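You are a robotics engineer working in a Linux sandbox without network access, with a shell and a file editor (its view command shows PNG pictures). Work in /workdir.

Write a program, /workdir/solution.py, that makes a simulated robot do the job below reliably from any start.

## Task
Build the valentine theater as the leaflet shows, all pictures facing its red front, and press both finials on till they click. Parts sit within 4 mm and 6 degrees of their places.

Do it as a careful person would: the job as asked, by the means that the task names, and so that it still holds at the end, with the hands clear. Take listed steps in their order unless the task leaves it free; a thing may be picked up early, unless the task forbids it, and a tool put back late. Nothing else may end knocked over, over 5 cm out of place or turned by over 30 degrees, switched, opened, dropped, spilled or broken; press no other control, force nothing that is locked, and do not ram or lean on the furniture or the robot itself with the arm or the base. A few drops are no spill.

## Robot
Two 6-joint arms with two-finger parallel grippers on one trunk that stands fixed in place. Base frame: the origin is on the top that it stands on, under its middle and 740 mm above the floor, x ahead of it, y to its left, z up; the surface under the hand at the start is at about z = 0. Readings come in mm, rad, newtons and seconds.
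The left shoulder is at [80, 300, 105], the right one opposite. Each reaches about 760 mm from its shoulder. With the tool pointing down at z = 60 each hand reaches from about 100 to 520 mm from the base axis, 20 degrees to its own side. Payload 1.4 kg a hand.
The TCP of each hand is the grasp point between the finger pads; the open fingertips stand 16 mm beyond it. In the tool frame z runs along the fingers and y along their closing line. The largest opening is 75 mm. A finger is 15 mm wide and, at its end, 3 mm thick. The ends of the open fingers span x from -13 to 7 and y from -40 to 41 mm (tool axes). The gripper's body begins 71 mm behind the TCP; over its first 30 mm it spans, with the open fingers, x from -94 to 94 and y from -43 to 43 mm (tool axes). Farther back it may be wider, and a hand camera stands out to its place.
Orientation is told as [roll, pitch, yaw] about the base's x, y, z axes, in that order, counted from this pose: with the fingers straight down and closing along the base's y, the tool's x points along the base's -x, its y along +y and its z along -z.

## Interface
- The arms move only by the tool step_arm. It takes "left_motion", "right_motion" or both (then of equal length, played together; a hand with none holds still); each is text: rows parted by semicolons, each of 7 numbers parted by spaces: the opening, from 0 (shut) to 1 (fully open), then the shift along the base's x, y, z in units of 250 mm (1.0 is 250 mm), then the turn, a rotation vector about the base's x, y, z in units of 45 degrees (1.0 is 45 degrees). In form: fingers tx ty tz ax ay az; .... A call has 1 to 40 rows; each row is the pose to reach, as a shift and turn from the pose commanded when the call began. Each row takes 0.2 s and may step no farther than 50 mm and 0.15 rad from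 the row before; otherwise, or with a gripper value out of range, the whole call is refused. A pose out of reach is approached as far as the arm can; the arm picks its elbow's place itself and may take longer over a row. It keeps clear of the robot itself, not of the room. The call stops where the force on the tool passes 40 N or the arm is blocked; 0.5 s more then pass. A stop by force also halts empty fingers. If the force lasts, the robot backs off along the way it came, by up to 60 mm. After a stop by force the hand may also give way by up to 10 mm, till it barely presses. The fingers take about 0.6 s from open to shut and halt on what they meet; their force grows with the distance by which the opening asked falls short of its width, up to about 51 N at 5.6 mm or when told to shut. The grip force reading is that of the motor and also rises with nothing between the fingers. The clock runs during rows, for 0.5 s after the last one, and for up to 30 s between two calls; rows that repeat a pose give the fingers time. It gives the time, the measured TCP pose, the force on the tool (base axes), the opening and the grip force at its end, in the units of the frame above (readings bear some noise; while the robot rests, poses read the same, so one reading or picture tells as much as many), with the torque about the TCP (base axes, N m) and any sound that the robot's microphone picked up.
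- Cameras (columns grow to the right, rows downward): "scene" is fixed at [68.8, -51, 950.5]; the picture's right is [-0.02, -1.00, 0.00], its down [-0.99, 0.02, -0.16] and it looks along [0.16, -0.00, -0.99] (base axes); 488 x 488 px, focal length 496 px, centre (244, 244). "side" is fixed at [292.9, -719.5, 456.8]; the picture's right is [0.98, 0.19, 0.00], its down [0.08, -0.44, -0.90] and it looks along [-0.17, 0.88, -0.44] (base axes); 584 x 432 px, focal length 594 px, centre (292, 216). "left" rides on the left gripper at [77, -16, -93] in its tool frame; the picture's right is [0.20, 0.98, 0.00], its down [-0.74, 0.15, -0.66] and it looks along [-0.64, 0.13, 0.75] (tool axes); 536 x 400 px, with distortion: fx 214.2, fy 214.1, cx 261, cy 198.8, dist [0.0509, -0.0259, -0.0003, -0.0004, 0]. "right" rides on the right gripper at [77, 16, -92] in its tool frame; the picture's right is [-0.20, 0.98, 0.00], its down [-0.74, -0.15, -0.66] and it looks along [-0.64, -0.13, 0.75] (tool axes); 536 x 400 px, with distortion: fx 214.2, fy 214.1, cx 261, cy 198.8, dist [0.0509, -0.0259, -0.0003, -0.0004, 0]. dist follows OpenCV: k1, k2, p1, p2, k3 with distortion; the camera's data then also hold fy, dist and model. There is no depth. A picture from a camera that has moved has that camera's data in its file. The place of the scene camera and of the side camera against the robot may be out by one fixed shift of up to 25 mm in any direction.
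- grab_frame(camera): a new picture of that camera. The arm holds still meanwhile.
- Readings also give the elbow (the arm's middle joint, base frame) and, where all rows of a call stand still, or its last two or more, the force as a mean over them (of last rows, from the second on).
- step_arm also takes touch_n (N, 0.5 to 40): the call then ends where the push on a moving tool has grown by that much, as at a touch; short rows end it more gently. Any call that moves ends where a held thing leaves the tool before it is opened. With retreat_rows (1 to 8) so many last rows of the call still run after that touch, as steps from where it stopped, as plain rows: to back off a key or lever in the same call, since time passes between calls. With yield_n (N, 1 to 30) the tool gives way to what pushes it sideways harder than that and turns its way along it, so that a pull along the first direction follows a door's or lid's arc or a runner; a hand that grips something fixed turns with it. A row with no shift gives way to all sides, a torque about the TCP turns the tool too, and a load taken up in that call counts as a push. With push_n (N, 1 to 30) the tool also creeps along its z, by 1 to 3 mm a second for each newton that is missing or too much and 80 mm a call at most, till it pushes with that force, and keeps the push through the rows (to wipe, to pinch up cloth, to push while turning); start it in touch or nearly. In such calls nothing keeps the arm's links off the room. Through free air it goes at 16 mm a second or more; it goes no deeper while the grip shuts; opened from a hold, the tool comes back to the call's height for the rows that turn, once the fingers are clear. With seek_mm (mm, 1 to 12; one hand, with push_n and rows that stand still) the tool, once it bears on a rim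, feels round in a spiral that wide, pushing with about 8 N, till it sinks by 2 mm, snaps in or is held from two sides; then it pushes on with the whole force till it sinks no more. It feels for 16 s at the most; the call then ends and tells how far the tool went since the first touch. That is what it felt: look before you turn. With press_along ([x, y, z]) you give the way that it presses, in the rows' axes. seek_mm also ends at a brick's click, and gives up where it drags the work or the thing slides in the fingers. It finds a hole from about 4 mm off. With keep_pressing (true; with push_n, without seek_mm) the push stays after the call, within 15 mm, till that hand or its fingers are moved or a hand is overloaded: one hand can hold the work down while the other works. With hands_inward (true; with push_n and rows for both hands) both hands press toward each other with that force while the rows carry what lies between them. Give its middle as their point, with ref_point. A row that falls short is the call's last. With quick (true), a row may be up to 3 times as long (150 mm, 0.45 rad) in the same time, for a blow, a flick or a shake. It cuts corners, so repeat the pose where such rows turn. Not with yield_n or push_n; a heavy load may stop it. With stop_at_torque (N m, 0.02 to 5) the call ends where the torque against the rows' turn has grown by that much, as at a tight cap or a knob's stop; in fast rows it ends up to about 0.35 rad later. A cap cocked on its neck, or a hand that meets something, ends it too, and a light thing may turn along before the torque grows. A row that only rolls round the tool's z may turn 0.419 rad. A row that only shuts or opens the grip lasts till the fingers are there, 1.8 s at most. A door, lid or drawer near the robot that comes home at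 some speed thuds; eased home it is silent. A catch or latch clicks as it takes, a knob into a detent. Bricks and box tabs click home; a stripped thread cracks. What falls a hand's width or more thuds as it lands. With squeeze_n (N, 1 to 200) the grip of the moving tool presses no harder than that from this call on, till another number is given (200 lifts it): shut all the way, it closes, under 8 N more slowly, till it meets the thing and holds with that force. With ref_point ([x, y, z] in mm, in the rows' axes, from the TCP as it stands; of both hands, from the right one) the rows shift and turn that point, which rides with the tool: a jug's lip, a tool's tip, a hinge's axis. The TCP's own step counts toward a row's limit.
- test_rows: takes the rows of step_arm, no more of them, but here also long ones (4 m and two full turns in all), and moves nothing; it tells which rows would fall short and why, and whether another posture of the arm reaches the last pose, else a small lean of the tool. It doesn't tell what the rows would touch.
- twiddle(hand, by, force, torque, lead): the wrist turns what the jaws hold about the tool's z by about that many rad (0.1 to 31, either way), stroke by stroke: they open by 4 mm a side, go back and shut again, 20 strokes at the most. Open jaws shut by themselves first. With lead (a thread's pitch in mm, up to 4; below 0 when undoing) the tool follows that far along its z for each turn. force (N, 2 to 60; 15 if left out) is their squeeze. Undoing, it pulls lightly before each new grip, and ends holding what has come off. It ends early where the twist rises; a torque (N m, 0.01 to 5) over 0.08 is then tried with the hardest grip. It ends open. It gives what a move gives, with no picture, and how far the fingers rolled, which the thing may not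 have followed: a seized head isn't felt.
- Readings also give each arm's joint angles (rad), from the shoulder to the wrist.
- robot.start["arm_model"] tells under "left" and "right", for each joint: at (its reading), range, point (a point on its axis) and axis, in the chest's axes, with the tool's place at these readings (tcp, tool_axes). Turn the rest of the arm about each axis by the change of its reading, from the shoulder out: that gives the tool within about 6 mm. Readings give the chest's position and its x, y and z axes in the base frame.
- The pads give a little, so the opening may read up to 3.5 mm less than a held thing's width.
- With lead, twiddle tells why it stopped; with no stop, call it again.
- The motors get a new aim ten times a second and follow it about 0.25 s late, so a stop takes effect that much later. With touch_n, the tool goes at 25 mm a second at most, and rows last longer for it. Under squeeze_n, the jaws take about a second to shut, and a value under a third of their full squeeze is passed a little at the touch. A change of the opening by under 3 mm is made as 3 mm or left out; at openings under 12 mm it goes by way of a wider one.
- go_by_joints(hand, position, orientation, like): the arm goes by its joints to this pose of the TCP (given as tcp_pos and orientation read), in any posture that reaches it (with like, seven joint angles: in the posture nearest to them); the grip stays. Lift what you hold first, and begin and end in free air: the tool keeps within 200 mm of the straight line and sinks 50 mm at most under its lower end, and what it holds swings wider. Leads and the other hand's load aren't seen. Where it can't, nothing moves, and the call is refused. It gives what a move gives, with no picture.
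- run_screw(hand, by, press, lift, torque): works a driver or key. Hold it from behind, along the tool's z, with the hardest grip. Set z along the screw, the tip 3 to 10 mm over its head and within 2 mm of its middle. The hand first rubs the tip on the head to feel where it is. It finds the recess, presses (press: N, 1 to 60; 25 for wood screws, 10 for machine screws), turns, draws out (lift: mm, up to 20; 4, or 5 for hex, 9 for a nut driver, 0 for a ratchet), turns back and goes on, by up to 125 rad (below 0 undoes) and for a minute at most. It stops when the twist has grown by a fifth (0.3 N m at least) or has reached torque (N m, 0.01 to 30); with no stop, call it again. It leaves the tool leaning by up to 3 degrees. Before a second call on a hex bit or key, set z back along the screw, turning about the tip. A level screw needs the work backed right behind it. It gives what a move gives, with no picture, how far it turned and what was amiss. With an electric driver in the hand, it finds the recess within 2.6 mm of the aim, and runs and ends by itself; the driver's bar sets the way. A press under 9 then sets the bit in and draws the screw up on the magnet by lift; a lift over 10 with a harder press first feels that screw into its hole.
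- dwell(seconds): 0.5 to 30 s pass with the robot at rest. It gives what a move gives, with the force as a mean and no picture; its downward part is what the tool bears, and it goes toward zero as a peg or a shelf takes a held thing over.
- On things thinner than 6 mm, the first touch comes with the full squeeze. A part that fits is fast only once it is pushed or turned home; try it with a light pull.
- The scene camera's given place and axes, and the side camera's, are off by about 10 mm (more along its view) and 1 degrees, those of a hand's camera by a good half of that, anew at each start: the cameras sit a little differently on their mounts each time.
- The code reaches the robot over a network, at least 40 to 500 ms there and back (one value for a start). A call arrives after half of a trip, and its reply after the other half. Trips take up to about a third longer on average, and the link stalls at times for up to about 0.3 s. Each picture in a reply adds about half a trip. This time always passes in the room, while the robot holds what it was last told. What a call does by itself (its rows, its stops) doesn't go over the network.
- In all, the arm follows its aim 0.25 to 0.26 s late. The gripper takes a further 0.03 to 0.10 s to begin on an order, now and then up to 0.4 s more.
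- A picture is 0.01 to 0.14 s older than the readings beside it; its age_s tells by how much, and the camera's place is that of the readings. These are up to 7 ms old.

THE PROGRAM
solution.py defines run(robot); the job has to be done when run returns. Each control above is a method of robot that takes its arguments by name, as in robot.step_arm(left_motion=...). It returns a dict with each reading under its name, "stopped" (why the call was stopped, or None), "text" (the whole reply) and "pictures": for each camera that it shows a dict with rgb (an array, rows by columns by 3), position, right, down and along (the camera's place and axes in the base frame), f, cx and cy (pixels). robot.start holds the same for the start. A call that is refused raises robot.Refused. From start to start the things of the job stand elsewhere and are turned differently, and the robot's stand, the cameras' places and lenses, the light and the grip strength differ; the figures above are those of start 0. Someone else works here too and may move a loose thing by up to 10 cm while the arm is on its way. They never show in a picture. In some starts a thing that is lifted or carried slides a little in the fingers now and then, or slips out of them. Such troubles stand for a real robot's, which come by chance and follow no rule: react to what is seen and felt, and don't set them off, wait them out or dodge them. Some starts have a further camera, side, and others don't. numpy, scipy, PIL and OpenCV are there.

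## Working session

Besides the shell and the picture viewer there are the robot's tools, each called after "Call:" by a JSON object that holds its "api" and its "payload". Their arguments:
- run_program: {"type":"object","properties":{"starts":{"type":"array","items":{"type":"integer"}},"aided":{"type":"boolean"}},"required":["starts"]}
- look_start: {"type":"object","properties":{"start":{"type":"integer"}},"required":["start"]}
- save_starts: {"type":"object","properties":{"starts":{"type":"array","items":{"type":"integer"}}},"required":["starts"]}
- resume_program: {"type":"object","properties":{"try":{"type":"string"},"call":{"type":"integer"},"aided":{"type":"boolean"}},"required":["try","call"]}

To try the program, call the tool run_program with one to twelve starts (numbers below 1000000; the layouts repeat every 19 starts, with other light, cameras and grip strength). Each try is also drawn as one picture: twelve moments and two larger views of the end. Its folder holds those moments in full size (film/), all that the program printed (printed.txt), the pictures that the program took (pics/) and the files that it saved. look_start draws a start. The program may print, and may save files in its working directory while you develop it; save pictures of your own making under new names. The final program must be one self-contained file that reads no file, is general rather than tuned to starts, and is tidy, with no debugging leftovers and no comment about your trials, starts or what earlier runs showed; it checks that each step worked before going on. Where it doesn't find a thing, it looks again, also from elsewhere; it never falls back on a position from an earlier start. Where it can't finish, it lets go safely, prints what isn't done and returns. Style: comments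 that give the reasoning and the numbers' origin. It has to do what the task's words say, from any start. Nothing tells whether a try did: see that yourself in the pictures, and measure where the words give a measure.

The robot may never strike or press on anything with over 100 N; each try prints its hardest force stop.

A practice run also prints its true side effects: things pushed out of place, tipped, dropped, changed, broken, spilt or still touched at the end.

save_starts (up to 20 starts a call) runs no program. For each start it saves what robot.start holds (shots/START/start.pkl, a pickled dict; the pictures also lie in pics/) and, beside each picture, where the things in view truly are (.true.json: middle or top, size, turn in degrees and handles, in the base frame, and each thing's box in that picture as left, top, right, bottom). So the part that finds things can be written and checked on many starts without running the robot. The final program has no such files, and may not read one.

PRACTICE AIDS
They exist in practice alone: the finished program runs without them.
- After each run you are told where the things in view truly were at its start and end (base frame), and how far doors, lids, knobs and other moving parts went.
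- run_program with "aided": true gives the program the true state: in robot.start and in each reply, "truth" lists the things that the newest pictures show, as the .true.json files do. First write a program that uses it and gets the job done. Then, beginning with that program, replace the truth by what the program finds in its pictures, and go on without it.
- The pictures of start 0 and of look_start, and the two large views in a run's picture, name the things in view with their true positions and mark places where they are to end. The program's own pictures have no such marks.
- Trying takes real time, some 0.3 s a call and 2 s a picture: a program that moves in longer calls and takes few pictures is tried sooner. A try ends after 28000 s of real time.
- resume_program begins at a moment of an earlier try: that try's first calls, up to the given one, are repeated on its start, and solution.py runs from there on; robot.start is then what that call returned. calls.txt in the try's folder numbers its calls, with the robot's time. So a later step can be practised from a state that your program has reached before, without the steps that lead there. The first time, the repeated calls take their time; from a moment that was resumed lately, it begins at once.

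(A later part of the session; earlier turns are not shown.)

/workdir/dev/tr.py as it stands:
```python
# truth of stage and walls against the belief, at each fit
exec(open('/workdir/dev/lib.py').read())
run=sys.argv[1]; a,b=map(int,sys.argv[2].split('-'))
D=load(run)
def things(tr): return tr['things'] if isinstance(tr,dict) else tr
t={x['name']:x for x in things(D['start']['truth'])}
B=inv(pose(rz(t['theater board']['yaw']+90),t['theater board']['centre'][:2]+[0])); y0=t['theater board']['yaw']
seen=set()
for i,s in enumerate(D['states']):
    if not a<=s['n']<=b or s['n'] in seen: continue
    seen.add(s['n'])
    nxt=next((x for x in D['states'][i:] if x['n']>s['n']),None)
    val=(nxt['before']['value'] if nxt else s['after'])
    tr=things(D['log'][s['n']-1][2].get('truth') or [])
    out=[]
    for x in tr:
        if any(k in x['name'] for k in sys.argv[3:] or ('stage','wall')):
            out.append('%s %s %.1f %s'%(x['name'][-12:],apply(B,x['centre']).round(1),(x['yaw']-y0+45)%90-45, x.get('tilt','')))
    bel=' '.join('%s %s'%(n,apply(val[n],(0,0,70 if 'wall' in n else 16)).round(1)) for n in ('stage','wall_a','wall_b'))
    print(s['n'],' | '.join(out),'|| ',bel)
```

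Call:
{"api": "run_program", "payload": {"starts": [48,39,55,56,57,58,59,60,61,62,63,64], "aided": true}}

```text
start 48: the program ran to its end; ended at 1460 s after 903 calls; force stops 0; side effects: none; picture: runs/017_start48/film.png
truly, at the start (base frame, mm): grooved side wall middle [417.0, 190.0, 76.0], turned -90.0 degrees; grooved side wall middle [417.0, 270.0, 76.0], turned -90.0 degrees; red scenery card middle [393.0, -155.0, 60.0], turned -90.0 degrees; pink scenery card middle [317.0, -155.0, 60.0], turned -90.0 degrees; green scenery card middle [469.0, -155.0, 60.0], turned -90.0 degrees; yellow scenery card middle [355.0, -155.0, 60.0], turned -90.0 degrees; blue scenery card middle [434.0, -155.0, 60.0], turned -90.0 degrees; theater roof middle [257.0, 240.0, 17.0], turned -90.0 degrees; gold heart crest middle [245.0, -222.0, 35.0], turned -90.0 degrees; cat actor figure middle [245.0, -148.0, 43.0], turned -90.0 degrees; gold finial middle [259.0, -106.0, 16.0], turned -107.0 degrees; gold finial middle [218.0, -85.0, 23.0], turned -90.0 degrees; tea towel middle [343.0, 477.0, 22.0], its own corners [[479.0, 491.0, 1.0], [359.0, 539.0, 1.0], [216.0, 393.0, 1.0], [323.0, 530.0, 30.0]], 20% lying open; theater stage middle [343.0, 40.0, 16.0], turned -90.0 degrees; theater board middle [345.0, 40.0, 10.0], turned -90.0 degrees; theater leaflet middle [612.0, 39.0, 133.0], turned -90.0 degrees
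truly, at the end (base frame, mm): grooved side wall middle [355.0, -24.0, 82.0], turned 90.0 degrees; grooved side wall middle [355.0, 104.0, 82.0], turned -90.0 degrees; red scenery card middle [311.0, 41.0, 80.0], turned -90.0 degrees; pink scenery card middle [333.0, 41.0, 80.0], turned -90.0 degrees; green scenery card middle [355.0, 41.0, 80.0], turned -90.0 degrees; yellow scenery card middle [377.0, 41.0, 80.0], turned -90.0 degrees; blue scenery card middle [399.0, 41.0, 80.0], turned -90.0 degrees; theater roof middle [355.0, 40.0, 146.0], turned -90.0 degrees; gold heart crest middle [355.0, 40.0, 169.0], turned -90.0 degrees; cat actor figure middle [275.0, 9.0, 49.0], turned -90.0 degrees; gold finial middle [355.0, 107.0, 157.0], turned -145.0 degrees; gold finial middle [355.0, -26.0, 157.0], turned -170.0 degrees; tea towel middle [343.0, 477.0, 22.0], its own corners [[479.0, 491.0, 1.0], [359.0, 539.0, 1.0], [216.0, 393.0, 1.0], [323.0, 530.0, 30.0]], 20% lying open
Setback: the green stands 4 mm too high.
Setback: no free way for the right hand.
Setback: the green stands 3 mm too high.
Setback: no free way for the right hand.
Setback: the green stands 4 mm too high.
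Setback: no free way for the right hand.
The theater is built.

start 39: the program ran to its end; ended at 1401 s after 736 calls; force stops 0; side effects: none; picture: runs/017_start39/film.png
truly, at the start (base frame, mm): grooved side wall middle [417.0, 190.0, 76.0], turned -90.0 degrees; grooved side wall middle [417.0, 270.0, 76.0], turned -90.0 degrees; red scenery card middle [393.0, -155.0, 60.0], turned -90.0 degrees; pink scenery card middle [317.0, -155.0, 60.0], turned -90.0 degrees; green scenery card middle [470.0, -155.0, 60.0], turned -90.0 degrees; yellow scenery card middle [355.0, -155.0, 60.0], turned -90.0 degrees; blue scenery card middle [434.0, -155.0, 60.0], turned -90.0 degrees; theater roof middle [235.0, 289.0, 17.0], turned -24.0 degrees; gold heart crest middle [245.0, -222.0, 35.0], turned -90.0 degrees; cat actor figure middle [245.0, -148.0, 43.0], turned -90.0 degrees; gold finial middle [288.0, -99.0, 16.0], turned -139.0 degrees; gold finial middle [218.0, -85.0, 23.0], turned -90.0 degrees; tea towel middle [343.0, 477.0, 22.0], its own corners [[479.0, 491.0, 1.0], [359.0, 539.0, 1.0], [216.0, 393.0, 1.0], [323.0, 530.0, 30.0]], 20% lying open; theater stage middle [343.0, 40.0, 16.0], turned -90.0 degrees; theater board middle [345.0, 40.0, 10.0], turned -90.0 degrees; theater leaflet middle [611.0, 31.0, 133.0], turned -90.0 degrees
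truly, at the end (base frame, mm): grooved side wall middle [356.0, -24.0, 82.0], turned 90.0 degrees; grooved side wall middle [356.0, 103.0, 82.0], turned -90.0 degrees; red scenery card middle [312.0, 39.0, 80.0], turned -90.0 degrees; pink scenery card middle [334.0, 39.0, 80.0], turned -90.0 degrees; green scenery card middle [356.0, 39.0, 80.0], turned -90.0 degrees; yellow scenery card middle [378.0, 39.0, 80.0], turned -90.0 degrees; blue scenery card middle [400.0, 39.0, 80.0], turned -90.0 degrees; theater roof middle [356.0, 40.0, 146.0], turned -90.0 degrees; gold heart crest middle [356.0, 39.0, 169.0], turned -91.0 degrees; cat actor figure middle [275.0, 9.0, 49.0], turned -90.0 degrees; gold finial middle [356.0, 106.0, 157.0], turned 162.0 degrees; gold finial middle [356.0, -27.0, 157.0], turned -163.0 degrees; tea towel middle [343.0, 477.0, 22.0], its own corners [[479.0, 491.0, 1.0], [359.0, 539.0, 1.0], [216.0, 393.0, 1.0], [323.0, 530.0, 30.0]], 20% lying open
The theater is built.

start 55: the program ran to its end; ended at 1680 s after 1007 calls; force stops 0; side effects: none; picture: runs/017_start55/film.png
truly, at the start (base frame, mm): grooved side wall middle [417.0, 190.0, 76.0], turned -90.0 degrees; grooved side wall middle [417.0, 270.0, 76.0], turned -90.0 degrees; red scenery card middle [393.0, -155.0, 60.0], turned -90.0 degrees; pink scenery card middle [317.0, -155.0, 60.0], turned -90.0 degrees; green scenery card middle [469.0, -155.0, 60.0], turned -90.0 degrees; yellow scenery card middle [355.0, -155.0, 60.0], turned -90.0 degrees; blue scenery card middle [434.0, -155.0, 60.0], turned -90.0 degrees; theater roof middle [257.0, 240.0, 17.0], turned -90.0 degrees; gold heart crest middle [245.0, -222.0, 35.0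], turned -90.0 degrees; cat actor figure middle [245.0, -148.0, 43.0], turned -90.0 degrees; gold finial middle [270.0, -85.0, 23.0], turned -90.0 degrees; gold finial middle [218.0, -85.0, 23.0], turned -90.0 degrees; tea towel middle [343.0, 477.0, 22.0], its own corners [[479.0, 491.0, 1.0], [359.0, 539.0, 1.0], [216.0, 393.0, 1.0], [323.0, 530.0, 30.0]], 20% lying open; theater stage middle [343.0, 40.0, 16.0], turned -90.0 degrees; theater board middle [345.0, 40.0, 10.0], turned -90.0 degrees; theater leaflet middle [610.0, 40.0, 133.0], turned -90.0 degrees
truly, at the end (base frame, mm): grooved side wall middle [355.0, -23.0, 82.0], turned 90.0 degrees; grooved side wall middle [355.0, 104.0, 82.0], turned -90.0 degrees; red scenery card middle [311.0, 41.0, 80.0], turned -90.0 degrees; pink scenery card middle [333.0, 41.0, 80.0], turned -90.0 degrees; green scenery card middle [355.0, 41.0, 80.0], turned -90.0 degrees; yellow scenery card middle [377.0, 41.0, 80.0], turned -90.0 degrees; blue scenery card middle [399.0, 41.0, 80.0], turned -90.0 degrees; theater roof middle [355.0, 40.0, 146.0], turned -90.0 degrees; gold heart crest middle [355.0, 40.0, 169.0], turned -91.0 degrees; cat actor figure middle [275.0, 9.0, 49.0], turned -90.0 degrees; gold finial middle [355.0, 107.0, 157.0], turned -91.0 degrees; gold finial middle [355.0, -26.0, 157.0], turned -61.0 degrees; tea towel middle [343.0, 477.0, 22.0], its own corners [[479.0, 491.0, 1.0], [359.0, 539.0, 1.0], [216.0, 393.0, 1.0], [323.0, 530.0, 30.0]], 20% lying open
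Setback: the green stands 3 mm too high.
Setback: no free way for the right hand.
Setback: the green stands 4 mm too high.
Setback: no free way for the right hand.
Setback: the green stands 4 mm too high.
Setback: no free way for the right hand.
Setback: the green stands 5 mm too high.
Setback: no free way for the right hand.
Setback: the green stands 6 mm too high.
Setback: no free way for the right hand.
The theater is built.

start 56: the program ran to its end; ended at 1377 s after 748 calls; force stops 0; side effects: none; picture: runs/017_start56/film.png
truly, at the start (base frame, mm): grooved side wall middle [367.0, 140.0, 76.0], turned -90.0 degrees; grooved side wall middle [367.0, 220.0, 76.0], turned -90.0 degrees; red scenery card middle [343.0, -205.0, 60.0], turned -90.0 degrees; pink scenery card middle [267.0, -205.0, 60.0], turned -90.0 degrees; green scenery card middle [419.0, -205.0, 60.0], turned -90.0 degrees; yellow scenery card middle [305.0, -205.0, 60.0], turned -90.0 degrees; blue scenery card middle [384.0, -205.0, 60.0], turned -90.0 degrees; theater roof middle [207.0, 190.0, 17.0], turned -90.0 degrees; gold heart crest middle [195.0, -272.0, 35.0], turned -90.0 degrees; cat actor figure middle [195.0, -198.0, 43.0], turned -90.0 degrees; gold finial middle [220.0, -135.0, 23.0], turned -90.0 degrees; gold finial middle [168.0, -135.0, 23.0], turned -90.0 degrees; tea towel middle [293.0, 427.0, 22.0], its own corners [[429.0, 441.0, 1.0], [309.0, 489.0, 1.0], [166.0, 343.0, 1.0], [273.0, 480.0, 30.0]], 20% lying open; theater stage middle [293.0, -10.0, 16.0], turned -90.0 degrees; theater board middle [295.0, -10.0, 10.0], turned -90.0 degrees; theater leaflet middle [560.0, -10.0, 133.0], turned -90.0 degrees
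truly, at the end (base frame, mm): grooved side wall middle [305.0, -74.0, 82.0], turned 90.0 degrees; grooved side wall middle [305.0, 54.0, 82.0], turned -90.0 degrees; red scenery card middle [261.0, -10.0, 80.0], turned -90.0 degrees; pink scenery card middle [283.0, -10.0, 80.0], turned -90.0 degrees; green scenery card middle [305.0, -10.0, 80.0], turned -90.0 degrees; yellow scenery card middle [327.0, -10.0, 80.0], turned -90.0 degrees; blue scenery card middle [349.0, -10.0, 80.0], turned -90.0 degrees; theater roof middle [305.0, -10.0, 146.0], turned -90.0 degrees; gold heart crest middle [305.0, -10.0, 169.0], turned -90.0 degrees; cat actor figure middle [225.0, -41.0, 49.0], turned -90.0 degrees; gold finial middle [305.0, 57.0, 157.0], turned -71.0 degrees; gold finial middle [305.0, -76.0, 157.0], turned -77.0 degrees; tea towel middle [293.0, 427.0, 22.0], its own corners [[429.0, 441.0, 1.0], [309.0, 489.0, 1.0], [166.0, 343.0, 1.0], [273.0, 480.0, 30.0]], 20% lying open
The theater is built.

start 57: the program ran to its end; ended at 1383 s after 772 calls; force stops 0; side effects: none; picture: runs/017_start57/film.png
truly, at the start (base frame, mm): grooved side wall middle [367.0, 140.0, 76.0], turned -90.0 degrees; grooved side wall middle [367.0, 220.0, 76.0], turned -90.0 degrees; red scenery card middle [343.0, -205.0, 60.0], turned -90.0 degrees; pink scenery card middle [267.0, -205.0, 60.0], turned -90.0 degrees; green scenery card middle [419.0, -205.0, 60.0], turned -90.0 degrees; yellow scenery card middle [305.0, -205.0, 60.0], turned -90.0 degrees; blue scenery card middle [384.0, -205.0, 60.0], turned -90.0 degrees; theater roof middle [207.0, 190.0, 17.0], turned -90.0 degrees; gold heart crest middle [195.0, -272.0,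 35.0], turned -90.0 degrees; cat actor figure middle [195.0, -198.0, 43.0], turned -90.0 degrees; gold finial middle [236.0, -154.0, 16.0], turned 153.0 degrees; gold finial middle [153.0, -138.0, 16.0], turned 109.0 degrees; tea towel middle [293.0, 427.0, 22.0], its own corners [[429.0, 441.0, 1.0], [309.0, 489.0, 1.0], [166.0, 343.0, 1.0], [273.0, 480.0, 30.0]], 20% lying open; theater stage middle [293.0, -10.0, 16.0], turned -90.0 degrees; theater board middle [295.0, -10.0, 10.0], turned -90.0 degrees; theater leaflet middle [560.0, -10.0, 133.0], turned -90.0 degrees
truly, at the end (base frame, mm): grooved side wall middle [305.0, -74.0, 82.0], turned 90.0 degrees; grooved side wall middle [305.0, 54.0, 82.0], turned -90.0 degrees; red scenery card middle [261.0, -10.0, 80.0], turned -90.0 degrees; pink scenery card middle [283.0, -10.0, 80.0], turned -90.0 degrees; green scenery card middle [305.0, -10.0, 80.0], turned -90.0 degrees; yellow scenery card middle [327.0, -10.0, 80.0], turned -90.0 degrees; blue scenery card middle [349.0, -10.0, 80.0], turned -90.0 degrees; theater roof middle [306.0, -10.0, 146.0], turned -90.0 degrees; gold heart crest middle [306.0, -10.0, 169.0], turned -90.0 degrees; cat actor figure middle [225.0, -41.0, 49.0], turned -90.0 degrees; gold finial middle [305.0, -76.0, 157.0], turned -170.0 degrees; gold finial middle [305.0, 56.0, 157.0], turned 176.0 degrees; tea towel middle [293.0, 427.0, 22.0], its own corners [[429.0, 441.0, 1.0], [309.0, 489.0, 1.0], [166.0, 343.0, 1.0], [273.0, 480.0, 30.0]], 20% lying open
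The theater is built.

start 58: the program ran to its end; ended at 1356 s after 763 calls; force stops 0; side effects: none; picture: runs/017_start58/film.png
truly, at the start (base frame, mm): grooved side wall middle [417.0, 190.0, 76.0], turned -90.0 degrees; grooved side wall middle [417.0, 270.0, 76.0], turned -90.0 degrees; red scenery card middle [393.0, -155.0, 60.0], turned -90.0 degrees; pink scenery card middle [317.0, -155.0, 60.0], turned -90.0 degrees; green scenery card middle [470.0, -155.0, 60.0], turned -90.0 degrees; yellow scenery card middle [355.0, -155.0, 60.0], turned -90.0 degrees; blue scenery card middle [434.0, -155.0, 60.0], turned -90.0 degrees; theater roof middle [235.0, 289.0, 17.0], turned -24.0 degrees; gold heart crest middle [245.0, -222.0, 35.0], turned -90.0 degrees; cat actor figure middle [245.0, -148.0, 43.0], turned -90.0 degrees; gold finial middle [288.0, -99.0, 16.0], turned -139.0 degrees; gold finial middle [218.0, -85.0, 23.0], turned -90.0 degrees; tea towel middle [343.0, 477.0, 22.0], its own corners [[479.0, 491.0, 1.0], [359.0, 539.0, 1.0], [216.0, 393.0, 1.0], [323.0, 530.0, 30.0]], 20% lying open; theater stage middle [343.0, 40.0, 16.0], turned -90.0 degrees; theater board middle [345.0, 40.0, 10.0], turned -90.0 degrees; theater leaflet middle [611.0, 31.0, 133.0], turned -90.0 degrees
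truly, at the end (base frame, mm): grooved side wall middle [356.0, -24.0, 82.0], turned 90.0 degrees; grooved side wall middle [356.0, 104.0, 82.0], turned -90.0 degrees; red scenery card middle [311.0, 39.0, 80.0], turned -90.0 degrees; pink scenery card middle [333.0, 39.0, 80.0], turned -90.0 degrees; green scenery card middle [355.0, 39.0, 80.0], turned -90.0 degrees; yellow scenery card middle [377.0, 39.0, 80.0], turned -90.0 degrees; blue scenery card middle [399.0, 39.0, 80.0], turned -90.0 degrees; theater roof middle [355.0, 40.0, 146.0], turned -90.0 degrees; gold heart crest middle [355.0, 39.0, 169.0], turned -90.0 degrees; cat actor figure middle [275.0, 9.0, 49.0], turned -90.0 degrees; gold finial middle [356.0, 106.0, 157.0], turned 162.0 degrees; gold finial middle [356.0, -27.0, 157.0], turned -64.0 degrees; tea towel middle [343.0, 477.0, 22.0], its own corners [[479.0, 491.0, 1.0], [359.0, 539.0, 1.0], [216.0, 393.0, 1.0], [323.0, 530.0, 30.0]], 20% lying open
The theater is built.

start 59: the program ran to its end; ended at 1397 s after 745 calls; force stops 0; side effects: none; picture: runs/017_start59/film.png
truly, at the start (base frame, mm): grooved side wall middle [571.0, 193.0, 76.0], turned -135.0 degrees; grooved side wall middle [627.0, 250.0, 76.0], turned -135.0 degrees; red scenery card middle [310.0, -34.0, 60.0], turned -135.0 degrees; pink scenery card middle [256.0, 20.0, 60.0], turned -135.0 degrees; green scenery card middle [364.0, -88.0, 60.0], turned -135.0 degrees; yellow scenery card middle [283.0, -7.0, 60.0], turned -135.0 degrees; blue scenery card middle [339.0, -63.0, 60.0], turned -135.0 degrees; theater roof middle [464.0, 431.0, 16.0], turned 119.0 degrees; gold heart crest middle [158.0, 23.0, 35.0], turned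 -135.0 degrees; cat actor figure middle [210.0, 76.0, 43.0], turned -135.0 degrees; gold finial middle [272.0, 103.0, 23.0], turned -135.0 degrees; gold finial middle [235.0, 139.0, 23.0], turned -135.0 degrees; theater stage middle [412.0, 139.0, 16.0], turned -135.0 degrees; theater board middle [414.0, 138.0, 10.0], turned -135.0 degrees; tea towel middle [721.0, 448.0, 22.0], its own corners [[828.0, 362.0, 1.0], [777.0, 481.0, 1.0], [572.0, 478.0, 1.0], [745.0, 500.0, 30.0]], 20% lying open; theater leaflet middle [601.0, -49.0, 133.0], turned -135.0 degrees
truly, at the end (base frame, mm): grooved side wall middle [376.0, 86.0, 82.0], turned 45.0 degrees; grooved side wall middle [466.0, 176.0, 82.0], turned -135.0 degrees; red scenery card middle [390.0, 162.0, 80.0], turned -135.0 degrees; pink scenery card middle [406.0, 147.0, 80.0], turned -135.0 degrees; green scenery card middle [422.0, 131.0, 80.0], turned -135.0 degrees; yellow scenery card middle [437.0, 116.0, 80.0], turned -135.0 degrees; blue scenery card middle [452.0, 100.0, 80.0], turned -135.0 degrees; theater roof middle [421.0, 131.0, 146.0], turned 45.0 degrees; gold heart crest middle [421.0, 131.0, 169.0], turned -135.0 degrees; cat actor figure middle [342.0, 165.0, 49.0], turned -135.0 degrees; gold finial middle [375.0, 84.0, 157.0], turned -129.0 degrees; gold finial middle [468.0, 178.0, 157.0], turned -139.0 degrees; theater leaflet middle [606.0, -49.0, 133.0], turned -134.0 degrees; theater stage middle [413.0, 139.0, 16.0], turned -135.0 degrees
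The theater is built.

start 60: the program ran to its end; ended at 1395 s after 706 calls; force stops 0; side effects: none; picture: runs/017_start60/film.png
truly, at the start (base frame, mm): grooved side wall middle [367.0, 190.0, 76.0], turned -90.0 degrees; grooved side wall middle [367.0, 270.0, 76.0], turned -90.0 degrees; red scenery card middle [343.0, -155.0, 60.0], turned -90.0 degrees; pink scenery card middle [267.0, -155.0, 60.0], turned -90.0 degrees; green scenery card middle [419.0, -155.0, 60.0], turned -90.0 degrees; yellow scenery card middle [305.0, -155.0, 60.0], turned -90.0 degrees; blue scenery card middle [384.0, -155.0, 60.0], turned -90.0 degrees; theater roof middle [207.0, 240.0, 17.0], turned -90.0 degrees; gold heart crest middle [195.0, -222.0, 35.0], turned -90.0 degrees; cat actor figure middle [195.0, -148.0, 43.0], turned -90.0 degrees; gold finial middle [220.0, -85.0, 23.0], turned -90.0 degrees; gold finial middle [168.0, -85.0, 23.0], turned -90.0 degrees; tea towel middle [293.0, 477.0, 22.0], its own corners [[429.0, 491.0, 1.0], [309.0, 539.0, 1.0], [166.0, 393.0, 1.0], [273.0, 530.0, 30.0]], 20% lying open; theater stage middle [293.0, 40.0, 16.0], turned -90.0 degrees; theater board middle [295.0, 40.0, 10.0], turned -90.0 degrees; theater leaflet middle [565.0, 29.0, 133.0], turned -91.0 degrees
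truly, at the end (base frame, mm): grooved side wall middle [305.0, -24.0, 82.0], turned 90.0 degrees; grooved side wall middle [305.0, 104.0, 82.0], turned -90.0 degrees; red scenery card middle [261.0, 40.0, 80.0], turned -90.0 degrees; pink scenery card middle [283.0, 39.0, 80.0], turned -90.0 degrees; green scenery card middle [305.0, 39.0, 80.0], turned -90.0 degrees; yellow scenery card middle [327.0, 39.0, 80.0], turned -90.0 degrees; blue scenery card middle [349.0, 39.0, 80.0], turned -90.0 degrees; theater roof middle [304.0, 40.0, 146.0], turned -90.0 degrees; gold heart crest middle [304.0, 39.0, 169.0], turned -90.0 degrees; cat actor figure middle [225.0, 9.0, 49.0], turned -90.0 degrees; gold finial middle [305.0, 106.0, 157.0], turned -86.0 degrees; gold finial middle [305.0, -26.0, 157.0], turned -172.0 degrees; tea towel middle [293.0, 477.0, 22.0], its own corners [[429.0, 491.0, 1.0], [309.0, 539.0, 1.0], [166.0, 393.0, 1.0], [273.0, 530.0, 30.0]], 20% lying open
Setback: the roof is not where it was seen.
The theater is built.

start 61: the program ran to its end; ended at 1272 s after 820 calls; force stops 0; side effects: none; picture: runs/017_start61/film.png
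truly, at the start (base frame, mm): grooved side wall middle [417.0, 240.0, 76.0], turned -90.0 degrees; grooved side wall middle [417.0, 320.0, 76.0], turned -90.0 degrees; red scenery card middle [393.0, -105.0, 60.0], turned -90.0 degrees; pink scenery card middle [317.0, -105.0, 60.0], turned -90.0 degrees; green scenery card middle [470.0, -105.0, 60.0], turned -90.0 degrees; yellow scenery card middle [355.0, -105.0, 60.0], turned -90.0 degrees; blue scenery card middle [434.0, -105.0, 60.0], turned -90.0 degrees; theater roof middle [209.0, 326.0, 17.0], turned -82.0 degrees; gold heart crest middle [245.0, -172.0, 35.0], turned -90.0 degrees; cat actor figure middle [245.0, -98.0, 43.0], turned -90.0 degrees; gold finial middle [257.0, -59.0, 16.0], turned -98.0 degrees; gold finial middle [218.0, -35.0, 23.0], turned -90.0 degrees; theater stage middle [343.0, 90.0, 16.0], turned -90.0 degrees; theater board middle [345.0, 90.0, 10.0], turned -90.0 degrees; tea towel middle [343.0, 527.0, 22.0], its own corners [[479.0, 541.0, 1.0], [359.0, 589.0, 1.0], [216.0, 443.0, 1.0], [323.0, 580.0, 30.0]], 20% lying open; theater leaflet middle [610.0, 90.0, 133.0], turned -90.0 degrees
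truly, at the end (base frame, mm): grooved side wall middle [355.0, 26.0, 82.0], turned 90.0 degrees; grooved side wall middle [355.0, 154.0, 82.0], turned -90.0 degrees; red scenery card middle [311.0, 91.0, 80.0], turned -90.0 degrees; pink scenery card middle [333.0, 91.0, 80.0], turned -90.0 degrees; green scenery card middle [355.0, 91.0, 80.0], turned -90.0 degrees; yellow scenery card middle [377.0, 91.0, 80.0], turned -90.0 degrees; blue scenery card middle [399.0, 91.0, 80.0], turned -90.0 degrees; theater roof middle [355.0, 90.0, 146.0], turned -90.0 degrees; gold heart crest middle [355.0, 90.0, 169.0], turned -90.0 degrees; cat actor figure middle [275.0, 59.0, 49.0], turned -91.0 degrees; gold finial middle [356.0, 157.0, 157.0], turned -148.0 degrees; gold finial middle [355.0, 24.0, 157.0], turned -95.0 degrees; tea towel middle [343.0, 527.0, 22.0], its own corners [[479.0, 541.0, 1.0], [359.0, 589.0, 1.0], [216.0, 443.0, 1.0], [323.0, 580.0, 30.0]], 20% lying open
Setback: the green stands 4 mm too high.
Setback: no free way for the right hand.
Setback: the green stands 8 mm too high.
Setback: no free way for the right hand.
The theater is built.

start 62: the program ran to its end; ended at 1337 s after 712 calls; force stops 0; side effects: none; picture: runs/017_start62/film.png
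truly, at the start (base frame, mm): grooved side wall middle [417.0, 290.0, 76.0], turned -90.0 degrees; grooved side wall middle [417.0, 370.0, 76.0], turned -90.0 degrees; red scenery card middle [393.0, -55.0, 60.0], turned -90.0 degrees; pink scenery card middle [317.0, -55.0, 60.0], turned -90.0 degrees; green scenery card middle [469.0, -55.0, 60.0], turned -90.0 degrees; yellow scenery card middle [355.0, -55.0, 60.0], turned -90.0 degrees; blue scenery card middle [434.0, -55.0, 60.0], turned -90.0 degrees; theater roof middle [257.0, 340.0, 17.0], turned -90.0 degrees; gold heart crest middle [245.0, -122.0, 35.0], turned -90.0 degrees; cat actor figure middle [245.0, -48.0, 43.0], turned -90.0 degrees; gold finial middle [270.0, 15.0, 23.0], turned -90.0 degrees; gold finial middle [218.0, 15.0, 23.0], turned -90.0 degrees; theater stage middle [343.0, 140.0, 16.0], turned -90.0 degrees; theater board middle [345.0, 140.0, 10.0], turned -90.0 degrees; theater leaflet middle [615.0, 128.0, 133.0], turned -90.0 degrees; tea towel middle [343.0, 577.0, 22.0], its own corners [[479.0, 591.0, 1.0], [359.0, 639.0, 1.0], [216.0, 493.0, 1.0], [323.0, 630.0, 30.0]], 20% lying open
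truly, at the end (base frame, mm): grooved side wall middle [356.0, 76.0, 82.0], turned 90.0 degrees; grooved side wall middle [356.0, 204.0, 82.0], turned -90.0 degrees; red scenery card middle [312.0, 140.0, 80.0], turned -90.0 degrees; pink scenery card middle [333.0, 140.0, 80.0], turned -90.0 degrees; green scenery card middle [356.0, 140.0, 80.0], turned -90.0 degrees; yellow scenery card middle [378.0, 140.0, 80.0], turned -90.0 degrees; blue scenery card middle [399.0, 140.0, 80.0], turned -90.0 degrees; theater roof middle [356.0, 140.0, 146.0], turned -90.0 degrees; gold heart crest middle [356.0, 140.0, 169.0], turned -90.0 degrees; cat actor figure middle [275.0, 109.0, 49.0], turned -90.0 degrees; gold finial middle [356.0, 206.0, 157.0], turned -87.0 degrees; gold finial middle [356.0, 73.0, 157.0], turned -78.0 degrees; tea towel middle [343.0, 577.0, 22.0], its own corners [[479.0, 591.0, 1.0], [359.0, 639.0, 1.0], [216.0, 493.0, 1.0], [323.0, 630.0, 30.0]], 20% lying open; theater stage middle [343.0, 140.0, 16.0], turned -90.0 degrees
Setback: as the roof is held, its place is out of reach.
Setback: as the roof is held, its place is out of reach.
Setback: as the roof is held, its place is out of reach.
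The theater is built.

start 63: the program ran to its end; ended at 1392 s after 811 calls; force stops 0; side effects: none; picture: runs/017_start63/film.png
truly, at the start (base frame, mm): grooved side wall middle [367.0, 90.0, 76.0], turned -90.0 degrees; grooved side wall middle [367.0, 170.0, 76.0], turned -90.0 degrees; red scenery card middle [343.0, -255.0, 60.0], turned -90.0 degrees; pink scenery card middle [267.0, -255.0, 60.0], turned -90.0 degrees; green scenery card middle [419.0, -255.0, 60.0], turned -90.0 degrees; yellow scenery card middle [305.0, -255.0, 60.0], turned -90.0 degrees; blue scenery card middle [384.0, -255.0, 60.0], turned -90.0 degrees; theater roof middle [207.0, 140.0, 17.0], turned -90.0 degrees; gold heart crest middle [195.0, -322.0, 35.0], turned -90.0 degrees; cat actor figure middle [195.0, -248.0, 43.0], turned -90.0 degrees; gold finial middle [208.0, -170.0, 16.0], turned -124.0 degrees; gold finial middle [168.0, -185.0, 23.0], turned -90.0 degrees; tea towel middle [293.0, 377.0, 22.0], its own corners [[429.0, 391.0, 1.0], [309.0, 439.0, 1.0], [166.0, 293.0, 1.0], [273.0, 430.0, 30.0]], 20% lying open; theater stage middle [293.0, -60.0, 16.0], turned -90.0 degrees; theater board middle [295.0, -60.0, 10.0], turned -90.0 degrees; theater leaflet middle [564.0, -56.0, 133.0], turned -91.0 degrees
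truly, at the end (base frame, mm): grooved side wall middle [305.0, -124.0, 82.0], turned 90.0 degrees; grooved side wall middle [305.0, 4.0, 82.0], turned -90.0 degrees; red scenery card middle [262.0, -61.0, 80.0], turned -90.0 degrees; pink scenery card middle [283.0, -61.0, 80.0], turned -90.0 degrees; green scenery card middle [305.0, -61.0, 80.0], turned -90.0 degrees; yellow scenery card middle [327.0, -61.0, 80.0], turned -90.0 degrees; blue scenery card middle [349.0, -61.0, 80.0], turned -90.0 degrees; theater roof middle [305.0, -60.0, 146.0], turned -90.0 degrees; gold heart crest middle [305.0, -61.0, 169.0], turned -90.0 degrees; cat actor figure middle [225.0, -92.0, 49.0], turned -90.0 degrees; gold finial middle [305.0, 6.0, 157.0], turned 111.0 degrees; gold finial middle [305.0, -127.0, 157.0], turned -61.0 degrees; tea towel middle [293.0, 377.0, 22.0], its own corners [[429.0, 391.0, 1.0], [309.0, 439.0, 1.0], [166.0, 293.0, 1.0], [273.0, 430.0, 30.0]], 20% lying open
[415] STOP left hand out of reach, approached as far as the arm can row 22 (row 22: the arm can't take that pose from this posture; short by 6.0 mm and 0.017 rad)
Setback: the left hand was stopped: out of reach.
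Setback: the roof is not where it was seen.
The theater is built.

start 64: the program ran to its end; ended at 1525 s after 821 calls; force stops 0; side effects: none; picture: runs/017_start64/film.png
truly, at the start (base frame, mm): grooved side wall middle [417.0, 190.0, 76.0], turned -90.0 degrees; grooved side wall middle [417.0, 270.0, 76.0], turned -90.0 degrees; red scenery card middle [393.0, -155.0, 60.0], turned -90.0 degrees; pink scenery card middle [317.0, -155.0, 60.0], turned -90.0 degrees; green scenery card middle [470.0, -155.0, 60.0], turned -90.0 degrees; yellow scenery card middle [355.0, -155.0, 60.0], turned -90.0 degrees; blue scenery card middle [434.0, -155.0, 60.0], turned -90.0 degrees; theater roof middle [230.0, 277.0, 17.0], turned -18.0 degrees; gold heart crest middle [245.0, -222.0, 35.0], turned -90.0 degrees; cat actor figure middle [245.0, -148.0, 43.0], turned -90.0 degrees; gold finial middle [278.0, -101.0, 16.0], turned -122.0 degrees; gold finial middle [218.0, -85.0, 23.0], turned -90.0 degrees; tea towel middle [343.0, 477.0, 22.0], its own corners [[479.0, 491.0, 1.0], [359.0, 539.0, 1.0], [216.0, 393.0, 1.0], [323.0, 530.0, 30.0]], 20% lying open; theater stage middle [343.0, 40.0, 16.0], turned -90.0 degrees; theater board middle [345.0, 40.0, 10.0], turned -90.0 degrees; theater leaflet middle [610.0, 40.0, 133.0], turned -90.0 degrees
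truly, at the end (base frame, mm): grooved side wall middle [355.0, -24.0, 82.0], turned 90.0 degrees; grooved side wall middle [355.0, 104.0, 82.0], turned -90.0 degrees; red scenery card middle [311.0, 41.0, 80.0], turned -90.0 degrees; pink scenery card middle [333.0, 41.0, 80.0], turned -90.0 degrees; green scenery card middle [355.0, 41.0, 80.0], turned -90.0 degrees; yellow scenery card middle [377.0, 41.0, 80.0], turned -90.0 degrees; blue scenery card middle [399.0, 41.0, 80.0], turned -90.0 degrees; theater roof middle [355.0, 40.0, 146.0], turned -90.0 degrees; gold heart crest middle [355.0, 40.0, 169.0], turned -90.0 degrees; cat actor figure middle [274.0, 9.0, 49.0], turned -90.0 degrees; gold finial middle [355.0, 107.0, 157.0], turned 175.0 degrees; gold finial middle [355.0, -26.0, 157.0], turned -157.0 degrees; tea towel middle [343.0, 477.0, 22.0], its own corners [[479.0, 491.0, 1.0], [359.0, 539.0, 1.0], [216.0, 393.0, 1.0], [323.0, 530.0, 30.0]], 20% lying open
Setback: the green stands 4 mm too high.
Setback: no free way for the right hand.
Setback: the green stands 6 mm too high.
Setback: no free way for the right hand.
The theater is built.
```

```bash
cd /workdir; cat > dev/sd.sh <<'EOF'
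#!/bin/bash
# sd.sh run a b : said lines between calls, shortened
awk -v a=$2 -v b=$3 '{n=substr($1,2)+0; if(n>=a&&n<=b) print}' /workdir/runs/$1/said.txt | sed -E 's/\(([-0-9.]+), ([-0-9.]+), ([-0-9.]+)\)/\1:\3/g; s/  +/ /g' | cut -c1-${W:-190}
EOF
chmod +x dev/sd.sh; grep -h "left green" runs/017_*/said.txt; n=$(grep -m1 "mark green" runs/017_start61/said.txt | tr -d '[]' | cut -d' ' -f1); dev/sd.sh 017_start61 $n $((n+90)); python3 dev/tr.py 017_start61 $((n+50))-$((n+90)) green | cut -c1-80
```

```text
[329] left green [ 0.54 57.  ] [-0.14 -0.05  0.01 -0.04  0.07 -0.06]
[335] left green [ 0.54 44.  ] [-0.2  -0.21  4.25  0.29 -0.69  0.04]
[395] left green [ 0.59 54.  ] [-0.05 -0.12  3.4  -0.17 -0.44 -0.32]
[455] left green [ 0.59 46.  ] [-0.13 -0.44  3.66  0.39 -0.43 -0.36]
[516] left green [ 0.49 56.  ] [ 0.01  0.07 -0.05  0.07 -0.04 -0.09]
[335] left green [ 0.56 58.  ] [-0.34 -1.07  3.35  0.54 -0.49  0.21]
[395] left green [ 0.55 51.  ] [-0.02 -0.06  4.03 -0.12 -0.61 -0.35]
[455] left green [ 0.53 52.  ] [ 0.04 -0.67  3.74  0.26 -0.63 -0.27]
[527] left green [ 0.5 62. ] [-0.1  -0.55  5.14  0.03 -0.77 -0.19]
[585] left green [ 0.42 65.  ] [-0.09 -0.2   5.54 -0.27 -0.9   0.18]
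[644] left green [ 0.41 70.  ] [-0.04  0.07 -0.19 -0.1   0.03 -0.13]
[332] left green [ 0.6 56. ] [ 0.16 -0.5   2.05  0.09 -0.23 -0.21]
[326] left green [ 0.59 43.  ] [0.12 0.05 0.13 0.   0.01 0.05]
[329] left green [ 0.56 58.  ] [-0.08 -0.02  1.93  0.91 -0.26  0.07]
[345] left green [ 0.57 95.  ] [ 0.14  0.06  0.01 -0.08 -0.07 -0.08]
[333] left green [ 0.43 73.  ] [ 0.22  0.45 -0.18 -0.17  0.05  0.17]
[335] left green [ 0.57 38.  ] [ 0.12 -0.89  4.43  0.08  1.68  0.08]
[397] left green [ 0.42 64.  ] [-0.16 -1.01  8.04 -0.27 -1.37 -0.31]
[457] left green [ 0.5 75. ] [ 0.1   0.19 -0.01 -0.08  0.    0.04]
[321] left green [ 0.58 55.  ] [-0.38 -0.6   2.95  0.19 -0.58 -0.23]
[338] left green [ 0.66 36.  ] [ 0.06  0.07 -0.18  0.01  0.06 -0.04]
[329] left green [ 0.46 60.  ] [-0.16 -1.    3.7   0.01 -0.37 -0.81]
[390] left green [ 0.55 59.  ] [-0.18  0.06  6.21 -0.14 -0.91 -0.13]
[452] left green [ 0.65 31.  ] [ 0.18 -0.05 -0.1   0.05 -0.01  0.05]
[277] mark green
[277] PLAN green right hd90 t49 at0:98 0 False None 2.85
[279] approach green [ 0.43 80. ] [ 0.01 -0.01 0.01 -0. 0.15 0.03]
[283] approach green [ 0.44 94. ] [-0.04 -0.03 0.02 -0.03 0.02 -0.03]
[285] width 2.1 51.9 [-1.1, -0.4, -0.7] [ 0.79 0.12 0.39 -0.02 0.13 0.08]
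[287] lifted 26 [ 0.37 102. ] [ 0.38 -0.17 -0.68 0.12 0.28 0.09] 2.1
[287] bring 1.51 0
[289] watch 40 (np.float64(0.55), array([-166.33, 80.3 , 158.43]))
[292] check [ 0.59 186. ] moved [-0.69 0.24 0.14 -0.06 -0.39 0.21] since taken [-0.31 0.08 -0.54]
[292] mark green over
[300] check [ 0.51 177. ] moved [-0.06 0.14 0.1 -0.05 -0.02 0.09] since taken [-0.38 0.22 -0.44]
[300] hover [-0. -0. -0.] off [-0.94 0.44 -0.78 -0.16 0.16 0.18]
[309] feel False [108.9:0.9, 107.2:1.0, 107.0:0.7, 105.8:0.8, 104.0:-0.2, 102.8:0.5] max 1.0 [ -0.39 -0.4 102.76 -0.02 0.21 -0.01]
[330] feel True [14.3:0.2, 12.5:0.1, 8.9:0.4, 6.6:-0.2, 4.5:-0.3, 1.8:0.3, 0.3:0.2, -0.2:3.0, -0.5:3.4] max 3.4 [ 0.04 0.22 -0.5 0.19 -0.09 -0.18]
[335] WIDE green 17 [ 0.12 46. ] [ 0.57 38. ] [ 0.23 -0.82 4.34 0.05 1.66 0.03]
[335] left green [ 0.57 38. ] [ 0.12 -0.89 4.43 0.08 1.68 0.08]
[335] trouble the green stands 4 mm too high
[338] mark green
[338] PLAN green right hd90 t46 at0:98 0 False None 2.88
[340] approach green [ 0.25 19. ] [ 0.03 0.02 -0.01 0.02 -0.19 0.13]
[343] approach green [ 0.08 13. ] [ 0.02 -0.02 -0.01 0.02 0.08 0.11]
[346] width 2.1 51.2 [0.7, 0.4, -0.5] [ 0.76 -0.25 -0.33 0.1 0.2 0.22]
[348] lifted 26 [ 0.25 34. ] [-0.18 -0.08 1.41 -0.08 -0.73 -0.08] 2.1
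[348] bring 1.48 0
[348] trouble no free way for the right hand
[350] WIDE green 6 [ 0.28 101. ] [ 0.38 98. ] [-0.42 -4.81 -5.4 -2.51 0.2 -0.08]
[350] lifted 98 [ 0.38 98. ] [ 7.67 1.13 0.1 -0.33 2.58 0.53] 2.1
[350] bring 1.97 0
[351] watch 40 (np.float64(0.54), array([-150.96, 105.46, 169.94]))
[354] check [ 0.52 198. ] moved [-3.88 -0.14 2.53 -0.17 -1.48 -0.05] since taken [3.6 0.9 4.04]
[354] mark green over
[362] check [ 0.51 201. ] moved [-0.16 -0.14 -0.14 0.1 -0.11 0.01] since taken [3.43 0.76 3.89]
[362] hover [-0. 0. -0.] off [ 0.01 0.81 0.83 0.17 -0.09 0. ]
335 scenery card [10.  1. 80.] 0.0 0 ||  stage [ 0.1  0.1 16. ] wall_a [ 10.3 -6
338 scenery card [10.  1. 80.] 0.0 0 ||  stage [ 0.   0.1 16. ] wall_a [ 10.2 -6
340 scenery card [10.  1. 80.] 0.0 0 ||  stage [ 0.   0.1 16. ] wall_a [ 10.2 -6
343 scenery card [10.  1. 80.] 0.0 0 ||  stage [ 0.   0.1 16. ] wall_a [ 10.2 -6
348 scenery card [ 10.   0. 117.] 0.0 1 ||  stage [ 0.   0.1 16. ] wall_a [ 10.2
350 scenery card [  9.  -1. 216.] 0.0 1 ||  stage [ 0.   0.1 16. ] wall_a [ 10.2
354 scenery card [ 10.   2. 214.] 0.0 1 ||  stage [-0.   0.1 16. ] wall_a [ 10. 
362 scenery card [ 10.   0. 197.] 0.0 1 ||  stage [-0.  0. 16.] wall_a [ 10.  -6
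```

```bash
cd /workdir; cat dev/zoom.py | head -30; K=0 python3 dev/zoom.py 017_start61 green 75 5 2 335; cp tmp/a.png tmp/b.png; K=1 python3 dev/zoom.py 017_start61 green 75 5 2 335; python3 -c "
import cv2,numpy as np
cv2.imwrite('tmp/a.png',np.vstack([cv2.imread('tmp/b.png'),cv2.imread('tmp/a.png')]))"
```

```text
exec(open('/workdir/dev/lib.py').read())
# zoom.py run part radius scale cols n... : overlays round a part
D=load(sys.argv[1]); ims=[]; part=sys.argv[2]
for n in map(int,sys.argv[6:]):
    s=[s for s in D['states'] if s['n']+D.get('first',0)==n][int(os.environ.get('K',0))]
    b,vs=state(D,s)
    for v in vs:
        if v.name[0] not in os.environ.get('CAM','lrs'): continue
        c=apply(b.pose(part),SHAPES[part].cloud.mean(0))
        im=overlay(b,v,s=float(sys.argv[4]),crop=(c,float(sys.argv[3]))); cv2.putText(im,'%d %s'%(n,v.name[:5]),(3,16),0,0.6,(0,255,255),2); ims.append(im)
mont(ims,int(sys.argv[5]))
```

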